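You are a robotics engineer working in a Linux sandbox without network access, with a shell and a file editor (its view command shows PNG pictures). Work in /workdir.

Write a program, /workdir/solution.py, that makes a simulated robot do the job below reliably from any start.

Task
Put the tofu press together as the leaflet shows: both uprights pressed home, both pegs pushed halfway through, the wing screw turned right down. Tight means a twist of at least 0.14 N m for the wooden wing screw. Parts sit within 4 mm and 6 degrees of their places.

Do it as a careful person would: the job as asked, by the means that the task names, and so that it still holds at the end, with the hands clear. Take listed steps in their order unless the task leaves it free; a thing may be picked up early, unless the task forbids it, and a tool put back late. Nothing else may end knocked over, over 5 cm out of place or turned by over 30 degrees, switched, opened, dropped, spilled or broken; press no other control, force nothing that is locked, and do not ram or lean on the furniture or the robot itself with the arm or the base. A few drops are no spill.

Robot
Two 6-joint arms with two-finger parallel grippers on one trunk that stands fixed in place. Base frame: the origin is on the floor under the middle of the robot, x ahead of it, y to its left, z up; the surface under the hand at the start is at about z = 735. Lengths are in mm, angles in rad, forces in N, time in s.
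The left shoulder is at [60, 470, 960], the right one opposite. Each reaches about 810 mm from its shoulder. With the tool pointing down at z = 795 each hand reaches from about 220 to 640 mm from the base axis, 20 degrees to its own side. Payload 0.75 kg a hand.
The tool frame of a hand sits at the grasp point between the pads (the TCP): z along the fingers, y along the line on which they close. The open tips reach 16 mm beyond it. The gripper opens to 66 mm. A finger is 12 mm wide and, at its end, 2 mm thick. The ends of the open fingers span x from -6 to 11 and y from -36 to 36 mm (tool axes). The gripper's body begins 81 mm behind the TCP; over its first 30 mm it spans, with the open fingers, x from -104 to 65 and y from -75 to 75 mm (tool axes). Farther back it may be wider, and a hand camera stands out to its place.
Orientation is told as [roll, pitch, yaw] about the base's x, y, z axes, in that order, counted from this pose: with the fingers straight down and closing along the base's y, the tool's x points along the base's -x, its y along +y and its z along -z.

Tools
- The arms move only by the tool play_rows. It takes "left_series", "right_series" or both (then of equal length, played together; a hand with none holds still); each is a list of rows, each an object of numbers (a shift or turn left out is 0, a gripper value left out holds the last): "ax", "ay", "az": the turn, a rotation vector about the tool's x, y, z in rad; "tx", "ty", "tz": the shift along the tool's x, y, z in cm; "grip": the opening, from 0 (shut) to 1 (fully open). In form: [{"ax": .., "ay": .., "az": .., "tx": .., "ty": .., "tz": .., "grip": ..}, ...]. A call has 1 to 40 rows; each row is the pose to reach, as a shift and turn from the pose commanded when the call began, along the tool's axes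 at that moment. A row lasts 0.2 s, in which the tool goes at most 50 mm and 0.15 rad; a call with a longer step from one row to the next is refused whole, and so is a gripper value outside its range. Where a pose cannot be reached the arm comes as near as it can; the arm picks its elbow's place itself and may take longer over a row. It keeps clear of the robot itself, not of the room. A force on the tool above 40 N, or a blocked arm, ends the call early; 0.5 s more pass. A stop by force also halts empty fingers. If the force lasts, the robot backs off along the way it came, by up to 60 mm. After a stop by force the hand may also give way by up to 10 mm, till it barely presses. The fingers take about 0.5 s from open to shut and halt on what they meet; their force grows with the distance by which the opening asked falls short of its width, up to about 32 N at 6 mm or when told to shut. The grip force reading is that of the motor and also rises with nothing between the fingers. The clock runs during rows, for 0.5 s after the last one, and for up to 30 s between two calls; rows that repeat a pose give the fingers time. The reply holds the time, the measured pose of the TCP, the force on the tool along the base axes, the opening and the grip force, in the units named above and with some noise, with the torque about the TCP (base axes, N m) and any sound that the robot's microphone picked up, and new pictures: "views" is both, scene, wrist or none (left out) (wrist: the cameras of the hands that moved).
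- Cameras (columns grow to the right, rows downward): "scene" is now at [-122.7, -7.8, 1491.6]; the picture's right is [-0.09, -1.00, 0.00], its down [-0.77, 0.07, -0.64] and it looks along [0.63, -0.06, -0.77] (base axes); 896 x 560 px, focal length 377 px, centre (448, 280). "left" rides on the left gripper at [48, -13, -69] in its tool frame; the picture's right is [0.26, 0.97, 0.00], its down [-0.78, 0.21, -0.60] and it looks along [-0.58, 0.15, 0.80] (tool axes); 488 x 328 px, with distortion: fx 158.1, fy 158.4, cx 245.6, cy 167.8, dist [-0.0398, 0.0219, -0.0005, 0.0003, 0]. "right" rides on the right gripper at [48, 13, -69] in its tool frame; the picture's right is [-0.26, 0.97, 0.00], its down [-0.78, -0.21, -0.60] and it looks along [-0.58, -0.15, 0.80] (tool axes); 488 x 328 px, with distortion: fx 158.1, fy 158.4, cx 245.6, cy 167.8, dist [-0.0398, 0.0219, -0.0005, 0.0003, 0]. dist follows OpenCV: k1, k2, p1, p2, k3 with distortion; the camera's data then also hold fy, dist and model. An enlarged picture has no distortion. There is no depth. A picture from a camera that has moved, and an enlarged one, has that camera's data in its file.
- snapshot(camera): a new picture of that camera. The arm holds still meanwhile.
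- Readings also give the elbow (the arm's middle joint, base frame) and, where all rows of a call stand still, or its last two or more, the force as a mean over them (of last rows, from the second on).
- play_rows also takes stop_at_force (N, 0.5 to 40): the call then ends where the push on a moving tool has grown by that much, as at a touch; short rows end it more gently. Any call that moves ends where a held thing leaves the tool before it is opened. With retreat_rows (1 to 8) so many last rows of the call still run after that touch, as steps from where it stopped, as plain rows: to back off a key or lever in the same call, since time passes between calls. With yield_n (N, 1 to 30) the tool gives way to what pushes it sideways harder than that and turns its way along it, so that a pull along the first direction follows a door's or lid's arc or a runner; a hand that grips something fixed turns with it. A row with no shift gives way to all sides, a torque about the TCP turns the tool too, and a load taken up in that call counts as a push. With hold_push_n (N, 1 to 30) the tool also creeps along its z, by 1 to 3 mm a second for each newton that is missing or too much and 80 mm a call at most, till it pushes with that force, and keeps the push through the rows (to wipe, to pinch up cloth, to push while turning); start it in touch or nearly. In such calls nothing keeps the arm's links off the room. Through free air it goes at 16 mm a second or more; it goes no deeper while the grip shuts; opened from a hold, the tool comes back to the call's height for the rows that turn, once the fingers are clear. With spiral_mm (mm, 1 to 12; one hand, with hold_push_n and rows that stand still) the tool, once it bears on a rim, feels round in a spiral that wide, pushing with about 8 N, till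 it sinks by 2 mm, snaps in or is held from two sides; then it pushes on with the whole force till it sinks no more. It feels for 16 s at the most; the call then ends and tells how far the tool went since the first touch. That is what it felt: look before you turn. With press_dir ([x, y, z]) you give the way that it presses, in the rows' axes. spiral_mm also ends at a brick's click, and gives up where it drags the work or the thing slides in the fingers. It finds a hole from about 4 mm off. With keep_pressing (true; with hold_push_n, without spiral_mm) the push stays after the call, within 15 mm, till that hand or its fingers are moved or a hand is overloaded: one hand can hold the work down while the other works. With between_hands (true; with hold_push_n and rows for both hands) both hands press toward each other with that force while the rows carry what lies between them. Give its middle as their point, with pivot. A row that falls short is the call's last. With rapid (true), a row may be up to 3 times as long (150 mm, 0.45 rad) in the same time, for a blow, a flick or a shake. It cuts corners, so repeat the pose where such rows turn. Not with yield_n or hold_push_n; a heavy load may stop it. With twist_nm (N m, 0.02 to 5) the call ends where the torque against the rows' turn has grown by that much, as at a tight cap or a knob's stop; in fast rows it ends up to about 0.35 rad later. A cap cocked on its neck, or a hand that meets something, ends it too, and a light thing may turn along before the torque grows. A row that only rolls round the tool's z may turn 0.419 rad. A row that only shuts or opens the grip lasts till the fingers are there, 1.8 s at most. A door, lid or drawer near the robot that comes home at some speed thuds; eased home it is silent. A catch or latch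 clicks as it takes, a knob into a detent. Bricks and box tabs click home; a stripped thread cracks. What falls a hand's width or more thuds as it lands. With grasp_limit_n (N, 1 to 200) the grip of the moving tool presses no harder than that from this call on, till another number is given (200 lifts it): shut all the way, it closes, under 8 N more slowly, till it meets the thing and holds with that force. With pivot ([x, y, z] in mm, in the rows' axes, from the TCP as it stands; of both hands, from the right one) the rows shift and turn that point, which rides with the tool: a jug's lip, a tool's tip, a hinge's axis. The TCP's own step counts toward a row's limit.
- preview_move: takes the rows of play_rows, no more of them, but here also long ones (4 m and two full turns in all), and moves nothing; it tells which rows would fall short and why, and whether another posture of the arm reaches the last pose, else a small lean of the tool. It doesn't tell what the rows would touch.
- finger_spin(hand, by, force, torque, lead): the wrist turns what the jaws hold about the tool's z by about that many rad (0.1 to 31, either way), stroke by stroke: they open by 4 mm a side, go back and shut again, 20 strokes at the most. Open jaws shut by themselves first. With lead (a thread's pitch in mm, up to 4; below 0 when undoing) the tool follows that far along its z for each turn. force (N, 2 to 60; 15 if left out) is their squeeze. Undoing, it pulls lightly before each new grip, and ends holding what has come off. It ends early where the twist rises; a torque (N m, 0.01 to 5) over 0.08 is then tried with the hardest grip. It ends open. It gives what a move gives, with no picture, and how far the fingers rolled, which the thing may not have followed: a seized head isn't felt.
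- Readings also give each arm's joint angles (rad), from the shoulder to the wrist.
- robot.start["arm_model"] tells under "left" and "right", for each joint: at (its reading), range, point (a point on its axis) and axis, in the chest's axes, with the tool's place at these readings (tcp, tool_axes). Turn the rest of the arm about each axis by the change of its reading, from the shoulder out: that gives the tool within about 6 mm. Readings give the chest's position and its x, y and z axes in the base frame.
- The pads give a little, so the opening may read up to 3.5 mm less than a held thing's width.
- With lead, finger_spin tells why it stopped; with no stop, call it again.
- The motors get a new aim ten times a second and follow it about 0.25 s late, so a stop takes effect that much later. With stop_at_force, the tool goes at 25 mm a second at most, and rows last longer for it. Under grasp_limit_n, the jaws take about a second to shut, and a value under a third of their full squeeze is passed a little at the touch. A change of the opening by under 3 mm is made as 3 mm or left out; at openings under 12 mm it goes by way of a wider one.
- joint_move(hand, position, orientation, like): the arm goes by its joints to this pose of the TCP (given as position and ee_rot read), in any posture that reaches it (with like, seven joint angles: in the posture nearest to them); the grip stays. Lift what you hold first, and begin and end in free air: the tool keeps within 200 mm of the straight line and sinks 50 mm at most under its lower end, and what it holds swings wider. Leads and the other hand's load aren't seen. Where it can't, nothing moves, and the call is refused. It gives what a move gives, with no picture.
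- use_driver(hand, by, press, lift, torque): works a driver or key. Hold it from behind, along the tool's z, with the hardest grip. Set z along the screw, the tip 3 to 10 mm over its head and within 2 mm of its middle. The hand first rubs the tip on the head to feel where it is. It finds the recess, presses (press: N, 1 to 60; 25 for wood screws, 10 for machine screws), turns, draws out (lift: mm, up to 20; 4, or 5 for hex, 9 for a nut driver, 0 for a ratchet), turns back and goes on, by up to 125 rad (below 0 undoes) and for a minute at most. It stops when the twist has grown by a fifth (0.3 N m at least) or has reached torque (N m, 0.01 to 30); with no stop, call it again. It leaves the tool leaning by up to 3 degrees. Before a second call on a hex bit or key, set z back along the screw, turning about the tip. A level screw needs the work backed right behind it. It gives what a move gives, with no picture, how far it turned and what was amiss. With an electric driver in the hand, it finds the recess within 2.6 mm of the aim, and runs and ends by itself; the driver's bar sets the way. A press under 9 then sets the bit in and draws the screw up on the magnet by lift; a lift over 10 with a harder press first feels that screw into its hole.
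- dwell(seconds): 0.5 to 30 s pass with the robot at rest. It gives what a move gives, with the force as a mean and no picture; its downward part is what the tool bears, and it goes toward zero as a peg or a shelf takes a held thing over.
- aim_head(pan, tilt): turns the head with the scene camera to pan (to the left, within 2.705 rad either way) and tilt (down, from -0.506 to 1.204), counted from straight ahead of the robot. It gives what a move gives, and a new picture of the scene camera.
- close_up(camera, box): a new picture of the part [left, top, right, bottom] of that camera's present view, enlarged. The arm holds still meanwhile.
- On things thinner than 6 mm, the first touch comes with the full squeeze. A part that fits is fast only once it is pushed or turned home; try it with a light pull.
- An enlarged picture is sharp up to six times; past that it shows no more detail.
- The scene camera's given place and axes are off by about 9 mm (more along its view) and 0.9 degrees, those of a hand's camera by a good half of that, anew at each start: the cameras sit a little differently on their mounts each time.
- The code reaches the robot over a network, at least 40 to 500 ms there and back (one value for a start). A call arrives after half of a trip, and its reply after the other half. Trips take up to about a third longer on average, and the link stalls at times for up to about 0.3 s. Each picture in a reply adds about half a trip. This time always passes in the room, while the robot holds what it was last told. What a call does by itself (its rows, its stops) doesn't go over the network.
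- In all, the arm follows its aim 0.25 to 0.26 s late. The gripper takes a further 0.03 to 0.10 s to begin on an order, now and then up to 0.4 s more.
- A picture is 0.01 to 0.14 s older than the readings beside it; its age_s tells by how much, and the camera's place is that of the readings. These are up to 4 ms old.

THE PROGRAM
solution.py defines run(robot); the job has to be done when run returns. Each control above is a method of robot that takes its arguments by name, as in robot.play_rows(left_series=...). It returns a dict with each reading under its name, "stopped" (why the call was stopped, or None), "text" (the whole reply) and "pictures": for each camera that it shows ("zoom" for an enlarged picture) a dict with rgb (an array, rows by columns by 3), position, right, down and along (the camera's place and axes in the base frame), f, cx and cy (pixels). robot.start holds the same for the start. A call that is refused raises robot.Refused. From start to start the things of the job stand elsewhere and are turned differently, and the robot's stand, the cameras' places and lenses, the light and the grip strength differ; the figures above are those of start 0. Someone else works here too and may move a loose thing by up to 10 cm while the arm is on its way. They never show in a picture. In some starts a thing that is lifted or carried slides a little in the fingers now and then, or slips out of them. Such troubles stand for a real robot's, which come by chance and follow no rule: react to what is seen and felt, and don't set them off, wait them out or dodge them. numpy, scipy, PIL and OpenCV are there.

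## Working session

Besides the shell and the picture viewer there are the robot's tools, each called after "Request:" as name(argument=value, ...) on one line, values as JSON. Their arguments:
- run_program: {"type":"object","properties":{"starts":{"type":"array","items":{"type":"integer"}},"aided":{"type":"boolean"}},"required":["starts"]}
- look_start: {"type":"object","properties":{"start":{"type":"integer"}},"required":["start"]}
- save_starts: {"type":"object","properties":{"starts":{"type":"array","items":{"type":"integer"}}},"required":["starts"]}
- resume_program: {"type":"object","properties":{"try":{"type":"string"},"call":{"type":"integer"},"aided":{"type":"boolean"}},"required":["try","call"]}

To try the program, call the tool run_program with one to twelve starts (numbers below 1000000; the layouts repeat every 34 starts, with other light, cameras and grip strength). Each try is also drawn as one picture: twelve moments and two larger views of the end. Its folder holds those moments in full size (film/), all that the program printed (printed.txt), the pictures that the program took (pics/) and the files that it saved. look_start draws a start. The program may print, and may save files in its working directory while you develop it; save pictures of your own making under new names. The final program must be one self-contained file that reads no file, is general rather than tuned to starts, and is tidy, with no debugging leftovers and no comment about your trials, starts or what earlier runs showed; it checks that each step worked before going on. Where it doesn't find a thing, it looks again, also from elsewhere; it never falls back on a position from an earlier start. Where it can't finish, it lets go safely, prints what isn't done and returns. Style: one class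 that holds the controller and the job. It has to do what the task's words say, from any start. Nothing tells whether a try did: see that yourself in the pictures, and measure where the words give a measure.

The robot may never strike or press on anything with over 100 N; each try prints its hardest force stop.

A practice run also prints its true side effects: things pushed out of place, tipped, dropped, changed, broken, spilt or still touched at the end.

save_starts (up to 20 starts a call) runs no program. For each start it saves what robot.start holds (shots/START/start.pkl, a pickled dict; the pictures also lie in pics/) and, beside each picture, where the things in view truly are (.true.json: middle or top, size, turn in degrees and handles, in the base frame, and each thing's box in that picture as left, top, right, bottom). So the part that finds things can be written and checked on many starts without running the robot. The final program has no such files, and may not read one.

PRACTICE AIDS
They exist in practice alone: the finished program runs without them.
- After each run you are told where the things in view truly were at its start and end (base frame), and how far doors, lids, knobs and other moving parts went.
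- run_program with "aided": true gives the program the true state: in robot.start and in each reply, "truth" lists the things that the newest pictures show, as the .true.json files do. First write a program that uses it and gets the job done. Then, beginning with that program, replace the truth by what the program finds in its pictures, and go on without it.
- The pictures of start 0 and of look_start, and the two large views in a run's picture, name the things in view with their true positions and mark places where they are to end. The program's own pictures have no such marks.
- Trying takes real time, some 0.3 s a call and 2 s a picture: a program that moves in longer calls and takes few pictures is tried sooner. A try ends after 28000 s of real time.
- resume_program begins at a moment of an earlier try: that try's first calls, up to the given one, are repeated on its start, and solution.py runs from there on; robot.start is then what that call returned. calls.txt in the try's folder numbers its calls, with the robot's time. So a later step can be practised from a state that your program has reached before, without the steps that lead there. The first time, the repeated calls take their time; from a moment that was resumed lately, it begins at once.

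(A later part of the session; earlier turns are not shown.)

```bash
cd /workdir; cat src/h_arm.py src/e_arm.py
```

```text
class Trouble(Exception):
    """A step did not work out; the job may try it again."""


class TofuPress:
    """Finds the parts, plans how to hold and pass them, and builds the press step by step."""

    def __init__(self, robot):
        self.robot = robot
        self.kinds = kinds_of_part()
        self.arms = [self.new_arm(side, robot.start) for side in ("left", "right")]
        self.trunk = frame(pose(), shape=trunk_shape([arm.shoulder for arm in self.arms]))
        self.guard = frame(pose(), shape=guard_shape())
        self.lenses = {name: Record(f=p["f"], centre=np.array([p["cx"], p["cy"]]),
                                    size=np.array(np.shape(p["rgb"])[1::-1]))
                       for name, p in robot.start["pictures"].items()}
        self.head = self.base = self.board = self.table = None
        self.parts, self.steps, self.sounds, self.failures = [], [], [], []
        self.tight = False
        self.take(robot.start)

    # ------------------------------------------------------------ where the arms truly are
    # An arm's error is 6 joint offsets, a shift of its shoulder and a 6-fold local remainder.

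    LOCAL_DOUBT = np.diag(np.r_[[0.9] * 3, [0.25 * DEG] * 3] ** 2)

    def new_arm(self, side, start):
        arm = arm_geometry(start["arm_model"][side], start["chest position"])
        arm.side, arm.held, arm.opening = side, None, FULL_OPENING
        arm.q = arm.aim = np.delete(start[side + "_joint angles"], 2)
        arm.bias = np.zeros((2, 6))
        arm.error = np.zeros(15)
        arm.doubt = np.diag(np.r_[np.array([1.2, 1.2, 1.2, 2.2, 2.2, 2.2]) * DEG, 9, 9, 4, np.zeros(6)] ** 2)
        arm.doubt[9:, 9:] = self.LOCAL_DOUBT
        arm.tool = frame(pose(), shape=hand_shape(FULL_OPENING))
        arm.eye = frame(inverse(read_pose(start, side)) @ camera_pose(start["pictures"][side]), arm.tool, name=side)
        arm.links = [frame(pose(), shape=link_shape(48, length(arm.upper))),
                     frame(pose(), shape=link_shape(40, arm.fore))]
        return arm

    def other(self, arm):
        return self.arms[arm is self.arms[0]]

    def take(self, reply):
        """Brings both arms up to date with the readings of a reply."""
        for arm in self.arms:
            counted = np.delete(reply[arm.side + "_joint angles"], 2)
            weights = np.r_[[1 / 0.1] * 3, [1 / 0.0005] * 3]
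            miss = gap(forward(arm, counted)[0], read_pose(reply, arm.side))
            rows = np.vstack([jacobian(arm, counted) * weights[:, None], np.eye(6) / 0.003])
            q = counted + np.linalg.lstsq(rows, np.r_[miss * weights, np.zeros(6)], rcond=None)[0]
            fading = np.r_[np.ones(9), np.ones(6) * np.exp(-length(q - arm.q) / 0.5)]
            arm.error, arm.doubt = arm.error * fading, arm.doubt * np.outer(fading, fading)
            arm.doubt[9:, 9:] += (1 - fading[-1] ** 2) * self.LOCAL_DOUBT
            arm.q, arm.opening = q, float(reply[arm.side + "_finger_gap"])
            arm.force = np.array(reply[arm.side + "_wrist_force"], float)
            arm.torque = np.array(reply[arm.side + "_wrist_torque"], float)
            self.pose_arm(arm)
        self.sounds += [line for line in reply["text"].splitlines() if line.startswith("heard")]
        return reply

    def pose_arm(self, arm):
        arm.tool.local = self.true_pose(arm, arm.q)
        arm.tool.shape = hand_shape(round(max(arm.opening, 0.0)))
        _, spins, points = forward(arm, arm.q + arm.error[:6])
        for link, a, b in zip(arm.links, (1, 2), (2, 3)):
            along = unit(points[b] - points[a])
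            link.local = pose(points[a] + arm.error[6:9], np.c_[np.cross(spins[1], along), spins[1], along])

    def true_pose(self, arm, q):
        return nudge(shifted(forward(arm, q + arm.error[:6])[0], arm.error[6:9]), arm.error[9:])

    def posture(self, arm, tool, near=None):
        """The readings at which the tool truly has this pose."""
        q = backward(arm, shifted(nudge(tool, -arm.error[9:]), -arm.error[6:9]))[0] - arm.error[:6]
        return q if near is None else near + (q - near + np.pi) % (2 * np.pi) - np.pi

    def error_rows(self, arm):
        return np.c_[jacobian(arm, arm.q + arm.error[:6]), np.eye(6)[:, :3], np.eye(6)]

    def tool_doubt(self, arm):
        rows = self.error_rows(arm)
        return rows @ arm.doubt @ rows.T

    def correct(self, arm, covariance):
        """Takes the tool's pose as a fit has left it into the arm's error."""
        seen, before = arm.tool.local, self.tool_doubt(arm)
        gain = arm.doubt @ self.error_rows(arm).T @ np.linalg.inv(before)
        for _ in range(3):
            arm.error = arm.error + gain @ gap(self.true_pose(arm, arm.q), seen)
        arm.doubt = arm.doubt - gain @ (before - covariance) @ gain.T
        arm.doubt = (arm.doubt + arm.doubt.T) / 2
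        arm.doubt[9:, 9:] += 0.05 * self.LOCAL_DOUBT
        self.pose_arm(arm)

    # ------------------------------------------------------------ moving

    STIFFNESS = np.array([80, 280, 280, 57, 100, 16]) * 1000.0

    def lag(self, arm, q, sense):
        """How far the joints come to rest from their aim: they sag, and friction holds them back."""
        points = forward(arm, q)[2]
        far = length((points[3] - points[1])[:2]) / 550
        sag = np.array([0, 23 * far, 7, 0, 4, 0]) / 1000
        friction = np.array([1.2, 6 + 9 * far, 7, 3, 2, 3]) / 1000
        return sag - sense * friction + (arm.bias[0] * (1 - sense) + arm.bias[1] * (1 + sense)) / 2

    def play(self, arm, aims, paces, **options):
        """Leads the motors through these aims, each at so many mm a row."""
        stations, here = [], arm.aim
        for aim, pace in zip(aims, np.broadcast_to(paces, len(aims))):
            aim = np.clip(aim, arm.limits[:, 0] + 0.02, arm.limits[:, 1] - 0.02)
            line = forward(arm, np.linspace(here, aim, 9))[0]
            steps = np.array([gap(a, b) for a, b in zip(line, line[1:])])
            longest = 8 * max(np.linalg.norm(steps[:, :3], axis=1).max(),
                              330 * np.linalg.norm(steps[:, 3:], axis=1).max())
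            stations += list(np.linspace(here, aim, int(longest / pace) + 2)[1:])
            here = aim
        opening = options.pop("opening", None)
        for first in range(0, len(stations), 39):
            batch = stations[first:first + 39]
            changes = inverse(forward(arm, arm.aim)[0]) @ forward(arm, np.array(batch))[0]
            rows = [dict(zip(("tx", "ty", "tz", "ax", "ay", "az"),
                             np.r_[c[:3, 3] / 10, turn_of(c[:3, :3])].tolist())) for c in changes]
            if opening is not None:
                rows.append({**rows[-1], "grip": float(opening / FULL_OPENING)})
            reply = self.take(self.robot.play_rows(**{arm.side + "_series": rows}, **options))
            cause = reply["stopped"] or next((reply[key] for key in reply if "out of reach" in key), None)
            arm.aim = self.idle_aim(arm) if cause else batch[-1]
            if cause:
                raise Trouble(f"the {arm.side} arm was stopped: {cause}")
            if arm.held and arm.opening < max(arm.held.width - 6, 2.5):
                raise Trouble(f"the {arm.held.name} has slipped")

    def idle_aim(self, arm):
        """The aim at which the arm stays where it is and presses on nothing."""
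        return arm.q - self.lag(arm, arm.q, np.zeros(6))

    def follow(self, arm, postures, pace=25.0, free=True, **options):
        """Takes the joints through these postures, making up for sag and friction. In free air it
        learns from what is left over, and ends with the aims where the joints do not creep."""
        aims, paces, here, last = [], [], arm.q, None
        for q, speed in zip(postures, np.broadcast_to(pace, len(postures))):
            sense = np.clip((q - here) / 0.002, -1, 1)
            if last is None or np.abs(sense - last)[:3].max() > 0.9:
                aims.append(here - self.lag(arm, here, sense))
                paces.append(45)
            aims.append(q - self.lag(arm, q, sense))
            paces.append(speed)
            here, last = q, sense
        ending = [aims[-1]] + [aims[-1], here - self.lag(arm, here, last * [1, 0.4, 0.4, 1, 1, 1])] * free
        self.play(arm, aims + ending, paces + [45] * len(ending), **options)
        if free:
            left = np.clip(arm.q - here, -0.012, 0.012) * [0.5, 0.7, 0.6, 0.3, 0.4, 0.3]
            arm.bias += left * np.clip(np.abs(last) * [0.7 - 0.3 * last, 0.7 + 0.3 * last], 0, 1)
            arm.bias = np.clip(arm.bias, -0.03, 0.03)

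    def slide(self, arm, target, pace=8.0, free=True):
        """Moves the tool along a straight line to a pose."""
        step = gap(arm.tool.local, target)
        count = int(max(length(step[:3]) / 12, length(step[3:]) / 0.08)) + 1
        postures = [arm.q]
        for k in range(count):
            postures.append(self.posture(arm, nudge(arm.tool.local, step * (k + 1) / count), postures[-1]))
        self.follow(arm, postures[1:], pace, free)

    def misplaced(self, arm, target, points):
        """How far points that ride with the tool are from where the target pose has them."""
        return carry(target, points) - carry(arm.tool.local, points)

    def settle(self, arm, target, tolerance=1.0, points=(PAD,), loose=None, tries=6, pace=8.0):
        """Moves to a pose and corrects till the points are there. It is less strict along loose, and
        with each further try."""
        for k in range(tries):
            self.slide(arm, target, pace)
            miss = self.misplaced(arm, target, points)
            if loose is not None:
                miss = miss - 0.85 * np.outer(miss @ loose, loose)
            if np.linalg.norm(miss, axis=1).max() < tolerance * (1 + 0.2 * k):
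                return True
        return False

    def bear(self, arm, tool, point, force):
        """Aims the motors so that the tool, stopped at this pose, exerts a force at a point."""
        q = self.posture(arm, tool, arm.q)
        rows = jacobian(arm, q)
        yielding = rows.T @ np.r_[force, np.cross(point - tool[:3, 3], force)] / self.STIFFNESS
        sense = np.linalg.solve(rows, np.r_[force, 0, 0, 0])
        sense = np.clip(4 * sense / np.abs(sense).max(), -1, 1)
        self.play(arm, [q - self.lag(arm, q, sense) + yielding] * 4, 4.0)

    def grip(self, arm, opening):
        row = {"grip": float(np.clip(opening / FULL_OPENING, 0, 1))}
        self.take(self.robot.play_rows(**{arm.side + "_series": [row] * 2}))

    def obstacles(self, arm=None, without=()):
        """The solids that an arm must keep clear of."""
        nodes = [self.trunk, self.guard, self.table, self.board, self.base] + self.parts
        if arm is not None:
            nodes += [self.other(arm).tool] + self.other(arm).links
            without = (*without, arm.held)
        return solids_of([n for n in nodes if not among(n, without)])

    def room_along(self, arm, postures, solids):
        tools = forward(arm, postures + arm.error[:6])[0]
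        tools[:, :3, 3] += arm.error[6:9]
        room = hand_room(tools, arm.opening, solids, 40.0)
        if arm.held:
            skin = carry(arm.held.local, arm.held.shape.skin)
            room = np.minimum(room, clearance(carry_all(tools, skin), 0, solids, 40.0).min(1))
        return room, tools[:, :3, 3]

    def best_way(self, arm, ending, margin):
        """The lowest way to these last postures that keeps hand and load a margin clear of everything."""
        solids, best = self.obstacles(arm), None
        lift = np.array([0, -1.0, 0, 0, 0, 0])
        ways = [(0, 0)] + [(a, b) for a in (0.06, 0.14, 0.24, 0.38, 0.55) for b in (0.06, 0.14, 0.24, 0.38, 0.55)]
        for up, down in sorted(ways, key=sum):
            corners = [arm.q] + [arm.q + up * lift, ending[0] + down * lift] * bool(up) + ending
            line = np.vstack([np.linspace(a, b, int(length(b - a) / 0.03) + 2) for a, b in zip(corners, corners[1:])])
            room, places = self.room_along(arm, line, solids)
            gone = np.r_[0, np.cumsum(np.linalg.norm(np.diff(places, axis=0), axis=1))]
            wanted = np.minimum(room[0] + 0.12 * gone, room[-1] + 0.12 * (gone[-1] - gone)).clip(None, margin + 2) - 2
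            lack = (wanted - room).max()
            if best is None or lack < best.lack - 1:
                best = Record(lack=lack, corners=corners[1:], room=(room - np.minimum(wanted, 2)).min())
            if lack <= 0:
                break
        return best

    def travel(self, arm, goal, margin=28.0):
        """Goes to a posture from above or, where that way is narrow, along the fingers."""
        way = self.best_way(arm, [goal], margin)
        before = backed(self.true_pose(arm, goal), 45)
        if way.lack > 5 and np.isfinite(self.strain(arm, [self.true_pose(arm, goal), before])):
            other = self.best_way(arm, [self.posture(arm, before, goal), goal], margin)
            way = other if other.lack < way.lack - 3 else way
        if way.room < -3:
            raise Trouble(f"the {arm.side} arm has no free way")
        shares = [0.7, 1.0, 0.7, 0.7] if len(way.corners) > 2 else [0.9, 0.7]
        self.follow(arm, way.corners, np.array(shares[:len(way.corners)]) * (34 if arm.held else 44))

    def withdraw(self, arm):
        """Draws a hand out of whatever it is near, by the way with the most room."""
        solids = self.obstacles(arm)
        ways = [-arm.tool.local[:3, 2], Z, unit(Z - arm.tool.local[:3, 2]), -X]
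        lines = [np.array([self.posture(arm, shifted(arm.tool.local, d * way), arm.q) for d in (0, 8, 16, 28, 45)])
                 for way in ways]
        rooms = [self.room_along(arm, line, solids)[0] for line in lines]
        if rooms[0][0] < 20:
            merits = [np.minimum(room, 3).sum() + 0.02 * room[-1] for room in rooms]
            self.follow(arm, lines[int(np.argmax(merits))][1:], 8.0)

    def rest_pose(self, arm):
        return pose(arm.shoulder + [240, 130 * np.sign(arm.shoulder[1]), 90], TOOL_DOWN)

    def sync(self, arm, tool):
        """Goes to a pose by the joints, after which the motors' aim is known exactly."""
        aim = backward(arm, tool)[0]
        self.take(self.robot.joint_move(
            hand=arm.side, position=tool[:3, 3].tolist(), like=np.insert(aim, 2, 0).tolist(),
            orientation=Rotation.from_matrix(tool[:3, :3] @ TOOL_DOWN).as_euler("xyz").tolist()))
        arm.aim = aim

    def park(self, arm):
        rest = self.rest_pose(arm)
        if length(arm.q - backward(arm, rest)[0]) > 0.15:
            self.travel(arm, backward(arm, rest)[0])
            self.sync(arm, rest)

# ---------------------------------------------------------------- arm geometry

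TOOL_DOWN = np.diag([-1.0, 1.0, -1.0])


def read_pose(reply, side):
    axes = Rotation.from_euler("xyz", reply[side + "_ee_rot"]).as_matrix() @ TOOL_DOWN
    return pose(reply[side + "_position"], axes)


def about(axis, angle):
    """Turns about a main axis by an array of angles."""
    c, s = np.cos(angle), np.sin(angle)
    out = np.zeros(np.shape(angle) + (3, 3))
    i, j = (axis + 1) % 3, (axis + 2) % 3
    out[..., axis, axis] = 1
    out[..., i, i], out[..., j, j], out[..., j, i], out[..., i, j] = c, c, s, -s
    return out


def arm_geometry(model, chest):
    """Link lengths, limits and joint senses of one arm from the robot's own description."""
    used = [0, 1, 3, 4, 5, 6]
    points, at = np.array(model["point"], float)[used], np.array(model["at"])[used]
    sense = float(np.sign(model["axis"][0][2]))
    upper = (about(2, sense * at[0]) @ about(1, at[1])).T @ (points[2] - points[1])
    return Record(shoulder=points[1] + np.round(chest), sense=sense, upper=upper * [1, 0, 1],
                  fore=length(points[4] - points[2]), hand=length(model["tcp"] - points[4]),
                  limits=np.array(model["range"], float)[used])


def forward(arm, q):
    """The tool pose and each joint's axis and point; q may be an array of postures."""
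    q = np.asarray(q, float)
    axes, place = np.broadcast_to(np.eye(3), q.shape[:-1] + (3, 3)), arm.shoulder + 0 * q[..., :3]
    links = (0 * Z, arm.upper, arm.fore * Z, 0 * Z, 0 * Z, arm.hand * Z)
    spins, points = [], []
    for j, axis in enumerate((2, 1, 1, 2, 1, 2)):
        sense = arm.sense if axis == 2 else 1.0
        spins.append(sense * axes[..., axis])
        points.append(place)
        axes = axes @ about(axis, sense * q[..., j])
        place = place + axes @ links[j]
    tool = np.zeros(q.shape[:-1] + (4, 4))
    tool[..., :3, :3], tool[..., :3, 3], tool[..., 3, 3] = axes, place, 1
    return tool, np.stack(spins, -2), np.stack(points, -2)


def jacobian(arm, q):
    tool, spins, points = forward(arm, q)
    return np.c_[np.cross(spins, tool[:3, 3] - points), spins].T


def backward(arm, tool, flip=False):
    """The joint angles for a tool pose (or an array of them) and the reach that is left, in mm."""
    axes = tool[..., :3, :3]
    wrist = tool[..., :3, 3] - arm.hand * axes[..., 2] - arm.shoulder
    upper, lean = length(arm.upper), np.arctan2(arm.upper[0], arm.upper[2])
    far = np.linalg.norm(wrist, axis=-1)
    bend = np.arccos(np.clip((far ** 2 - upper ** 2 - arm.fore ** 2) / (2 * upper * arm.fore), -1, 1))
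    waist = np.arctan2(wrist[..., 1], wrist[..., 0])
    lift = (np.arctan2(np.hypot(wrist[..., 0], wrist[..., 1]), wrist[..., 2]) - lean
            - np.arctan2(arm.fore * np.sin(bend), upper + arm.fore * np.cos(bend)))
    m = np.swapaxes(about(2, waist) @ about(1, lift + bend + lean), -1, -2) @ axes
    sign = -1.0 if flip else 1.0
    roll = np.arctan2(sign * m[..., 1, 2], sign * m[..., 0, 2])
    spin = np.arctan2(sign * m[..., 2, 1], -sign * m[..., 2, 0])
    pitch = sign * np.arccos(np.clip(m[..., 2, 2], -1, 1))
    q = np.stack([arm.sense * waist, lift, bend + lean, arm.sense * roll, pitch, arm.sense * spin], -1)
    return q, upper + arm.fore - far
```

```bash
cd /workdir; sed -n 165,260p runs/036_start187/printed.txt | cut -c1-330; cat x6.py
```

```text
  look 365 all 0.89 base 0.98 0.0/0.0 | tool 0.2/0.1 | upright 0.0/0.1 0.95
   SOUND 368 heard: snap
 held left upright: out -0.4 lag -0.3 aside 0.9 askew 0.3
  look 372 all 0.89 base 0.82 0.4/0.0 | tool 1.0/0.2 | upright 0.6/0.3 0.96
 DONE left upright: out -0.8 lag -0.7 aside 0.6 askew 0.3
== ck 372  t=609.1 real=970
## right upright
  plan upright left cost 13.3 way 0.0 direct False w18.0 pad [ 0.  0. 60.] tilt 0 (0.2s)
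  look 376 all 0.96 base 0.00 0.0/0.0 | tool 0.8/0.2 | upright 0.9/0.5 0.96
  look 379 all 0.96 base 0.00 0.0/0.0 | tool 0.4/0.1 | upright 0.1/0.1 0.96
right upright: the left arm was stopped: row 1 (row 1: the arm would meet the robot's body; short by 6.0 mm and 0.017 rad)
== ck 382 trouble t=627.6 real=984
  best_match 387 base 0.86
  plan upright left cost 13.6 way 0.0 direct False w18.0 pad [ 0.  0. 60.] tilt 0 (0.1s)
  look 390 all 0.95 base 0.00 0.0/0.0 | tool 1.0/0.2 | upright 0.2/0.2 0.96
  look 393 all 0.96 base 0.00 0.0/0.0 | tool 0.1/0.1 | upright 0.2/0.1 0.96
right upright: the left arm was stopped: row 1 (row 1: the arm would meet the robot's body; short by 4.0 mm and 0.017 rad)
== ck 395 trouble t=649.4 real=1002
  best_match 400 base 0.86
  plan upright left cost 15.9 way 0.0 direct False w18.0 pad [ 0.  0. 60.] tilt 0 (0.5s)
  look 403 all 0.96 base 0.00 0.0/0.0 | tool 0.9/0.2 | upright 0.1/0.1 0.96
  look 407 all 0.97 base 0.00 0.0/0.0 | tool 0.2/0.1 | upright 0.0/0.0 0.97
right upright: the left arm was stopped: row 2 (row 2: the arm would meet the robot's body; short by 3.0 mm and 0.0 rad)
== ck 410 trouble t=674.7 real=1022
  best_match 415 base 0.86
  plan upright left cost 15.9 way 0.0 direct False w18.0 pad [ 0.  0. 60.] tilt 0 (0.5s)
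  look 418 all 0.97 base 0.00 0.0/0.0 | tool 0.8/0.1 | upright 0.2/0.1 0.97
  settle 420 x2 False tol 2.0 miss 2.4
  look 422 all 0.95 base 0.00 0.0/0.0 | tool 0.2/0.1 | upright 0.1/0.0 0.95
right upright: the left arm was stopped: row 5 (row 5: the arm would meet the robot's body; short by 5.0 mm and 0.0 rad)
== ck 423 trouble t=698.0 real=1042
  best_match 428 base 0.86
  look 431 all 0.82 base 0.85 0.6/0.0 | tool 0.3/0.3
  look 438 all 0.77 base 0.70 0.4/0.1 | tool 1.1/0.3
  plan upright left cost 17.4 way 4 direct False w26.0 pad [  0.   0. -22.] tilt 0 (0.8s)
  look 446 all 0.95 base 0.00 0.0/0.0 | tool 1.1/0.1 | upright 0.3/0.2 0.96
  look 449 all 0.96 base 0.00 0.0/0.0 | tool 0.1/0.0 | upright 0.1/0.0 0.97
right upright: the left arm was stopped: row 5 (row 5: the arm would meet the robot's body; short by 4.0 mm and 0.0 rad)
== ck 450 trouble t=746.3 real=1082
  best_match 455 base 0.86
  plan upright left cost 17.5 way 4 direct False w26.0 pad [  0.   0. -38.] tilt 0 (1.1s)
  look 458 all 0.96 base 0.00 0.0/0.0 | tool 0.5/0.1 | upright 0.3/0.2 0.97
  look 461 all 0.96 base 0.00 0.0/0.0 | tool 0.1/0.1 | upright 0.1/0.1 0.97
right upright: the left arm was stopped: row 5 (row 5: the arm would meet the robot's body; short by 5.0 mm and 0.0 rad)
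== ck 462 trouble t=767.8 real=1100
  best_match 467 base 0.86
  plan upright left cost 18.4 way 0.0 direct False w18.0 pad [ 0.  0. 60.] tilt 0 (1.4s)
  look 470 all 0.96 base 0.00 0.0/0.0 | tool 0.8/0.2 | upright 0.1/0.1 0.96
  look 473 all 0.96 base 0.00 0.0/0.0 | tool 0.2/0.1 | upright 0.0/0.1 0.97
right upright: the left arm was stopped: row 4 (row 4: the arm would meet the robot's body; short by 4.0 mm and 0.0 rad)
== ck 474 trouble t=789.6 real=1121
  best_match 479 base 0.86
  plan upright left cost 18.5 way 0.0 direct False w18.0 pad [ 0.  0. 60.] tilt 0 (0.9s)
  look 482 all 0.95 base 0.00 0.0/0.0 | tool 0.3/0.1 | upright 0.1/0.1 0.97
  look 485 all 0.95 base 0.00 0.0/0.0 | tool 0.3/0.1 | upright 0.0/0.0 0.95
right upright: the left arm was stopped: row 4 (row 4: the arm would meet the robot's body; short by 3.0 mm and 0.0 rad)
== ck 487 trouble t=813.3 real=1142
  best_match 492 base 0.86
  look 495 all 0.83 base 0.85 0.2/0.1 | tool 0.1/0.1
  look 502 all 0.78 base 0.72 0.3/0.1 | tool 0.9/0.3
  plan upright left cost 19.9 way 4 direct False w26.0 pad [  0.   0. -22.] tilt 0 (1.4s)
  look 510 all 0.94 base 0.00 0.0/0.0 | tool 0.9/0.1 | upright 0.2/0.2 0.96
  look 513 all 0.96 base 0.00 0.0/0.0 | tool 0.2/0.0 | upright 0.1/0.1 0.97
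right upright: the left arm was stopped: row 5 (row 5: the arm would meet the robot's body; short by 5.0 mm and 0.0 rad)
== ck 514 trouble t=862.0 real=1183
CAP
 END far long side: out -0.5 lag -0.3 aside 0.5 askew 0.3
 END near long side: out -0.9 lag -0.8 aside 0.5 askew 0.2
 END left short side: out 1.0 lag 1.7 aside 0.5 askew 0.6
 END right short side: out -0.6 lag -0.2 aside 0.5 askew 0.8
 END plate: out -0.2 lag 0.4 aside 0.2 askew 0.8
 END block: out -1.0 lag -0.8 aside 0.3 askew 0.6
 END left upright: out -0.8 lag -0.7 aside 0.6 askew 0.3
base [487.6 -26.5 771.1] 0.2 t=862.0 calls 514 real=1183
def run(robot):
    c=begin(robot,'032_start175/ck_444.pkl');c.robot.n=0
    for a in c.arms: c.sync(a,c.rest_pose(a))
    part=[p for p in c.parts if p.name=='upright' and not p.step][0];kind=part.kind;G=solids_of([c.guard]);c.guard=frame(pose((-500,0,0)),shape=guard_shape());out=[]
    for arm in c.arms:
        for m,way in enumerate(MANNERS+[manner(20*DEG,4),manner(-20*DEG,4)]):
            costs=c.pick_costs(arm,part,way);op=opening_for(kind,way)
            for k in np.nonzero(np.isfinite(costs))[0]:
                if abs(op[k]-arm.opening)>4: c.grip(arm,op[k])
                T=world(part)@kind.grasps[k]@way.lean
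                qs=[c.posture(arm,backed(T,d)) for d in (60,30,0)];qs=[q-c.lag(arm,q,np.clip((qs[2]-qs[1])/.002,-1,1)) for q in qs]
                line=np.vstack([np.linspace(arm.aim,qs[0]+[0,-.3,0,0,0,0],10)[1:],qs])
                ch=inverse(forward(arm,arm.aim)[0])@forward(arm,line)[0]
                t=robot.preview_move(**{arm.side+'_series':[dict(zip(("tx","ty","tz","ax","ay","az"),np.r_[x[:3,3]/10,turn_of(x[:3,:3])].tolist())) for x in ch]})['text']
                out.append((arm.side,m,k,costs[k],kind.widths[k],carry(kind.grasps[k],PAD)[2],T,float(hand_room(T,op[k],G,60)),t,forward(arm,qs[2])[0],op[k]))
    pickle.dump(out,open('oracle.pkl','wb'));print(len(out))
```

```bash
cd /workdir; head -20 w11.py; cat w24.py w25.py w27.py; cat src/f_plan.py | sed -n 1,138p; grep -n "def guard_shape" -B32 -A8 src/c_parts.py
```

```text
exec(open('/workdir/rp.py').read())
def after(run,n,count=2):
    P=pics(run);L={int(l.split()[0]):l for l in open(f'/workdir/runs/{run}/calls.txt') if l[0].isdigit()}
    ns=[k for k in sorted(P) if k>n];out=[]
    for k in ns:
        p=load(P[k])
        if p['rgb'].shape[1]==896 and p['f']<1500: out.append((k,p))
        if len(out)==count: break
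    return out
if __name__=='__main__':
    ims=[]
    for run,n in (('031_start137',88),('031_start147',90),('031_start137',769)):
        for k,p in after(run,n): print(run,k,p['f']);ims.append(p['rgb'][...,::-1].copy())
    tile([cv2.resize(i,None,fx=.85,fy=.85,interpolation=cv2.INTER_AREA) for i in ims],2)
exec(open('/workdir/w11.py').read().split("\nif __name__")[0])
import re
np.set_printoptions(precision=1,suppress=True,linewidth=200)
D=pickle.load(open('/workdir/runs/034_start175/guard.pkl','rb'));c=ck('032_start175/ck_34.pkl')
B=[];OK=[];why={}
for side,op,T,t in D:
    m=re.search(r'\(row (\d+): ([^;]*); short by ([\d.]+)',t)
    if not m: OK.append((side,op,T[-1]));why['ok']=why.get('ok',0)+1;continue
    why[m[2]]=why.get(m[2],0)+1;k=int(m[1])-1
    if "robot's body" in m[2] and k>1: B.append((side,op,shifted(T[k],X*min(float(m[3]),5))))
    elif k>1: OK.append((side,op,T[k-1]))
print(why,len(B))
if __name__=='__main__':
  for side,op,T in sorted(B,key=lambda b:b[2][2,3])[::3]:
    arm=c.arms[side=='right'];W=T[:3,3]-200*T[:3,2];b=hand_shape(round(op)).balls;P=carry(T,b[:,:3])
    low=P[:,2]-b[:,3]<800
    print(side[0],round(op),'tcp',T[:3,3].round(),'z',T[:3,2],'y',T[:3,1],'wrist',W.round())
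exec(open('/workdir/w24.py').read().split("\nif __name__")[0])
from scipy.optimize import differential_evolution as de
def balls(S):
    P=np.array([carry(T,hand_shape(round(op)).balls[:,:3]) for s,op,T in S]);return P,hand_shape(66).balls[:,3]
P,R=balls(B);PO,_=balls(OK)
def box(P,x,z,zb=-1e4):
    a=P[...,0]-x;b=np.maximum(P[...,2]-z,zb-P[...,2]);return np.hypot(np.maximum(a,0),np.maximum(b,0))+np.minimum(np.maximum(a,b),0)
def room(P,p): return np.minimum(box(P,p[0],p[1]),box(P,p[2],p[3],p[4]))-R
def cost(p):
    r=room(P,p).min(1);return (np.abs(r)*np.where(r>0,2,1)).mean()+np.maximum(-room(PO,p).min(1),0).mean()
o=de(cost,[(150,260),(700,860),(100,220),(780,960),(600,900)],seed=0,maxiter=120,tol=1e-3);p=o.x;print(p,o.fun)
r=room(P,p);print(np.percentile(r.min(1),[0,5,25,50,75,95,100]));print(np.sort(room(PO,p).min(1))[:8])
b=hand_shape(66).balls
for k in np.argsort(r.min(1))[list(range(0,12))+list(range(-25,0))]:
    j=r[k].argmin();T=B[k][2];print(f'{r[k,j]:.0f}',B[k][0][0],round(B[k][1]),b[j],P[k,j],'wrist',(T[:3,3]-200*T[:3,2]).round())
exec(open('/workdir/w11.py').read().split("\nif __name__")[0])
import re
np.set_printoptions(precision=2,suppress=True,linewidth=200)
O=pickle.load(open('runs/035_start175/oracle.pkl','rb'));G=solids_of([frame(pose(),shape=guard_shape())])
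for side,m,k,cost,w,pz,T,room,t,A,op in sorted(O,key=lambda o:-o[7])[:42]:
    s=re.search(r'row (\d+): ([^;]*); short by ([\d.]+)',t)
    print(side[0],m,f'c{cost:.1f} w{w:.0f} z{pz:.0f} room {room:.0f} aim {float(hand_room(A,op,G,60)):.0f}',T[:3,2],T[2,0].round(1),(s[1],s[2][-12:],s[3]) if s else 'OK')
print(sum('short by' not in o[8] for o in O))
c=ck('032_start175/ck_444.pkl');print([a.error[6:9] for a in c.arms],O[0][6][:3,3]-O[0][9][:3,3])


# ---------------------------------------------------------------- room to move, and ways to hold

def clearance(points, radii, solids, cap=30.0):
    """How far balls at points (any leading axes) stay from the solids, up to cap."""
    flat = np.asarray(points, np.float32).reshape(-1, 3)
    radii = np.broadcast_to(radii, np.shape(points)[:-1]).reshape(-1)
    out = np.full(len(flat), cap, np.float32)
    if not len(flat):
        return out.reshape(np.shape(points)[:-1])
    x, y, z = np.ascontiguousarray(flat.T)
    room = radii + np.float32(cap)
    bounds = np.einsum("nij,nj->ni", np.abs(solids.axes), solids.half)
    low, high = flat.min(0) - room.max(), flat.max(0) + room.max()
    for k in np.nonzero(((solids.centre + bounds > low) & (solids.centre - bounds < high)).all(1))[0]:
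        centre, bound = solids.centre[k].astype(np.float32), bounds[k].astype(np.float32)
        near = np.nonzero(np.abs(z - centre[2]) - room < bound[2])[0]
        near = near[np.abs(y[near] - centre[1]) - room[near] < bound[1]]
        near = near[np.abs(x[near] - centre[0]) - room[near] < bound[0]]
        local = (flat[near] - centre) @ solids.axes[k]
        over = np.abs(local) - solids.half[k]
        if solids.round[k]:
            over[:, 0], over[:, 1] = np.hypot(local[:, 0], local[:, 1]) - solids.half[k, 0], -1e3
        distance = np.linalg.norm(np.maximum(over, 0), axis=1) + np.minimum(over.max(1), 0)
        out[near] = np.minimum(out[near], distance - radii[near])
    return out.reshape(np.shape(points)[:-1])


def carry_all(poses, points):
    return points @ np.swapaxes(poses[..., :3, :3], -1, -2) + poses[..., None, :3, 3]


def hand_room(tools, openings, solids, cap=8.0):
    """The least clearance of the hand at each of these tool poses, with its opening there."""
    shut = hand_shape(0).balls
    spacing = np.outer(np.sign(shut[:, 1]) * (shut[:, 2] > -80), Y) / 2
    balls = shut[:, :3] + np.asarray(openings, float)[..., None, None] * spacing
    return clearance(carry_all(tools, balls), shut[:, 3], solids, cap).min(-1)


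def backed(tools, distance):
    """Tool poses drawn back along their own fingers."""
    return tools @ pose(-distance * Z)


def manner(angle=0.0, short=0.0, play=np.inf, slack=0.0, cost=0.0):
    """A way to take a grasp: with the hand leaning along the line on which it closes, so many mm short,
    opened by no more than play beyond the width, and with some slack in its clearance."""
    lean = pose(PAD - short * Z, turn(angle * X)) @ pose(-PAD)
    return Record(angle=abs(angle), lean=lean, play=play, slack=slack, cost=cost)


MANNERS = [manner(), manner(12 * DEG, 4, cost=4), manner(-12 * DEG, 4, cost=4),
           manner(play=8, cost=4), manner(short=4.5, play=8, slack=1.2, cost=6),
           manner(21 * DEG, 4, cost=9), manner(-21 * DEG, 4, cost=9)]


def opening_for(kind, way):
    """How far the fingers open to take each of a kind's grasps in this manner."""
    return np.minimum(np.minimum(kind.openings, kind.widths + way.play) + 30 * way.angle, FULL_OPENING)


def round_pinches(levels, width, cost):
    return [((0, 0, z), turn(a * Z) @ X, width, cost(z)) for z in levels for a in np.arange(12) * np.pi / 12]


def new_kind(name, shape, pinches, rests, twins=2, pale=False):
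    """A kind of part. A pinch is the middle between the pads, the line on which they close, the
    width and a cost; a rest is a turn in which it may lie; twins counts its like turns about z."""
    tools, widths, plays, costs = [], [], [], []
    for point, axis, width, cost, *play in pinches:
        start = Z if abs(axis[2]) < 0.5 else X
        for y in (np.array(axis), -np.array(axis)):
            for z in turn(np.arange(36)[:, None] * np.pi / 18 * y) @ start:
                axes = np.c_[np.cross(y, z), y, z]
                tools.append(pose(point - axes @ PAD, axes))
                widths.append(width)
                plays.append(min(play[0] if play else 16.0, FULL_OPENING - width))
                costs.append(cost)
    tools, widths, plays, costs = (np.array(v, float) for v in (tools, widths, plays, costs))
    solids = solids_of([frame(pose(), shape=shape)])
    way_in = np.stack([backed(tools, d) for d in (0, 12, 25)], 1)
    keep = ((hand_room(way_in, (widths + plays)[:, None], solids).min(1) > 0.4)
            & (hand_room(tools, widths + 1.5, solids) > -0.2))
    return Record(name=name, shape=shape, pale=pale, rests=rests,
                  grasps=tools[keep], widths=widths[keep], openings=(widths + plays)[keep], costs=costs[keep],
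                  twins=np.array([pose(axes=turn(2 * np.pi * k / twins * Z)) for k in range(twins)]))


def tilted(rolls, tilts):
    """Rests of a part that is first rolled about its z and then tipped over, in degrees."""
    return [turn(t * DEG * Y) @ turn(r * DEG * Z) for r in rolls for t in tilts]


def peg_kind():
    """Grasps in which the hand's camera sees the peg's free end endways on cost more."""
    pinches = round_pinches([-34, -30, -9, 9, 30, 34], 8, lambda z: 0.6 * (abs(z) > 32))
    peg = new_kind("peg", peg_shape(), pinches, tilted([0], [90]), 24)
    pads, eyes = carry_all(peg.grasps, np.array([PAD, HAND_CAMERA])).transpose(1, 0, 2)
    sights = unit(eyes + 40 * np.sign(pads[:, 2:]) * Z)
    peg.costs += 10 * np.maximum(0.55 - np.linalg.norm(sights[:, :2], axis=1), 0)
    return peg


def kinds_of_part():
    long_pinches = [((0, y, z), X, 10, abs(y) / 60 + (z < 20)) for y in (-48, -25, 0, 25, 48) for z in (21, -21)]
    long_pinches += [((0, 76 * k, z), X, 10, 1.8) for k in (-1, 1) for z in (20, -14)]
    long_pinches += [((x, 77.7 * k, 27), Y, 14.6, 5.0, 4.0) for k in (-1, 1) for x in (-4, 4)]
    short_pinches = [((0, y, z), X, 10, abs(y) / 50 + (z > 0)) for y in (-32, -16, 0, 16, 32) for z in (-18, 18)]
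    short_pinches += [((0, y, -23), X, 10, 0.7 + abs(y) / 50) for y in (-58, -28, -14, 0, 14, 28, 58)]
    short_pinches += [((x, 62.8 * k, 22), Y, 14.3, 6.0, 4.0) for k in (-1, 1) for x in (-4, 4)]
    plate_pinches = round_pinches([9, 13], 21.6, lambda z: (z - 9) / 5)
    plate_pinches += [((x, y, -14), Z, 9.7, 3) for x, y in ((32, 0), (-32, 0), (0, 47), (0, -47))]
    upright_pinches = [((0, 0, z), axis, width, abs(z + 5) / 50) for z in (-38, -22, -6, 10)
                       for axis, width in ((X, 32), (Y, 26))]
    upright_pinches += [((0, 0, z), axis, width, z / 60) for z in (38, 60) for axis, width in ((X, 24), (Y, 18))]
    beam_pinches = [((0, y, 2 * (axis is X)), axis, width, abs(y) / 30) for y in (-75, -50, -25, 0, 25, 50, 75)
                    for axis, width in ((X, 44), (Z, 24))]
    screw_pinches = [((0, y, 27), X, 15, abs(y) / 20) for y in (-15, 0, 15)] + [((0, 0, 27), Y, 54, 1.5)]
    screw_pinches += round_pinches([4.3], 28, lambda z: 1.0) + round_pinches([-12], 18.2, lambda z: 0.5)
    side_rests = tilted([0], [0, 50, 73, 90, 107, 130, 180])
    return Record(
        long=new_kind("long side", side_shape(85, 66, NOTCH_Y, 3, (-45, -15, 15, 45), (9, -13)),
                      long_pinches, side_rests, pale=True),
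        short=new_kind("short side", side_shape(70, 60, GROOVE_X, -1, (-30, -10, 10, 30), (-6, 16)),
                       short_pinches, side_rests, pale=True),
        plate=new_kind("plate", plate_shape(), plate_pinches,
                       tilted([0], [0, 138]) + tilted([90], [149]), pale=True),
        block=new_kind("block", block_shape(), round_pinches([-14, 0, 15], 44, lambda z: abs(z) / 40),
                       tilted([0], [0, 90, 180]), 24),
        upright=new_kind("upright", upright_shape(), upright_pinches,
                         tilted([90], [0, 78, 90, 102]) + tilted([0], [78, 90, 102])),
        beam=new_kind("beam", beam_shape(), beam_pinches, tilted([0], [0, 90])),
        peg=peg_kind(),
        screw=new_kind("wing screw", screw_shape(), screw_pinches,
                       tilted([0], [88, 103]) + tilted([-25, 25], [115]) + tilted([-60, 60, 90], [125])
                       + tilted([0], [180]), 24))
157-        low, high, inner, _ = finger_section(16, opening)
158-        add_edge(s, (low, k * inner, 16), (high, k * inner, 16), -k * Y, Z, step=1.2)
159-        for z in (14.4, 12, 9, 5.5, 1.5, -3.5, -10, -17, -25, -35, -47, -64):
160-            low, high, inner, outer = finger_section(max(z, -56), opening)
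161-            radius = (outer - inner) / 2
162-            balls += [(x, k * (inner + outer) / 2, z, radius * (1.1 if z > 0 else 1.25))
163-                      for x in np.linspace(low + 0.8 * radius, high - 0.8 * radius, 3 if z > -30 else 2)]
164-    add_solid(s, (-23, -76, -103), (23, 76, -77))
165-    add_solid(s, (-42, -26, -200), (24, 26, -103))
166-    add_solid(s, (-118, -24, -145), (-42, 24, -98))
167-    add_solid(s, (20, -32, -104), (65, 32, -79))
168-    balls += [(x, y, -90, 21) for x in (-11, 11) for y in np.linspace(-64, 64, 6)]
169-    balls += [(-8, 0, z, 42) for z in (-130, -165, -200)] + [(x, 0, -121, 36) for x in (-60, -96)]
170-    balls += [(50, y, -91, 24) for y in (-16, 16)]
171-    s.balls = np.array(balls)
172-    return finished(s)
173-
174-
175-def link_shape(radius, span):
176-    s = new_shape()
177-    add_solid(s, (-radius, -radius, -radius), (radius, radius, span + 0.5 * radius), round_=True)
178-    return finished(s)
179-
180-
181-def trunk_shape(shoulders):
182-    s = new_shape()
183-    add_solid(s, (-400, -700, 780), (148, 700, 915))
184-    for x, y, z in shoulders:
185-        add_solid(s, (x - 100, y - 100, 780), (x + 100, y + 100, z - 25), round_=True)
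186-    return finished(s)
187-
188-
189:def guard_shape():
190-    """The room before the trunk into which the robot does not let its arms go."""
191-    s = new_shape()
192-    add_solid(s, (-400, -700, 600), (165, 700, 824))
193-    return finished(s)
```

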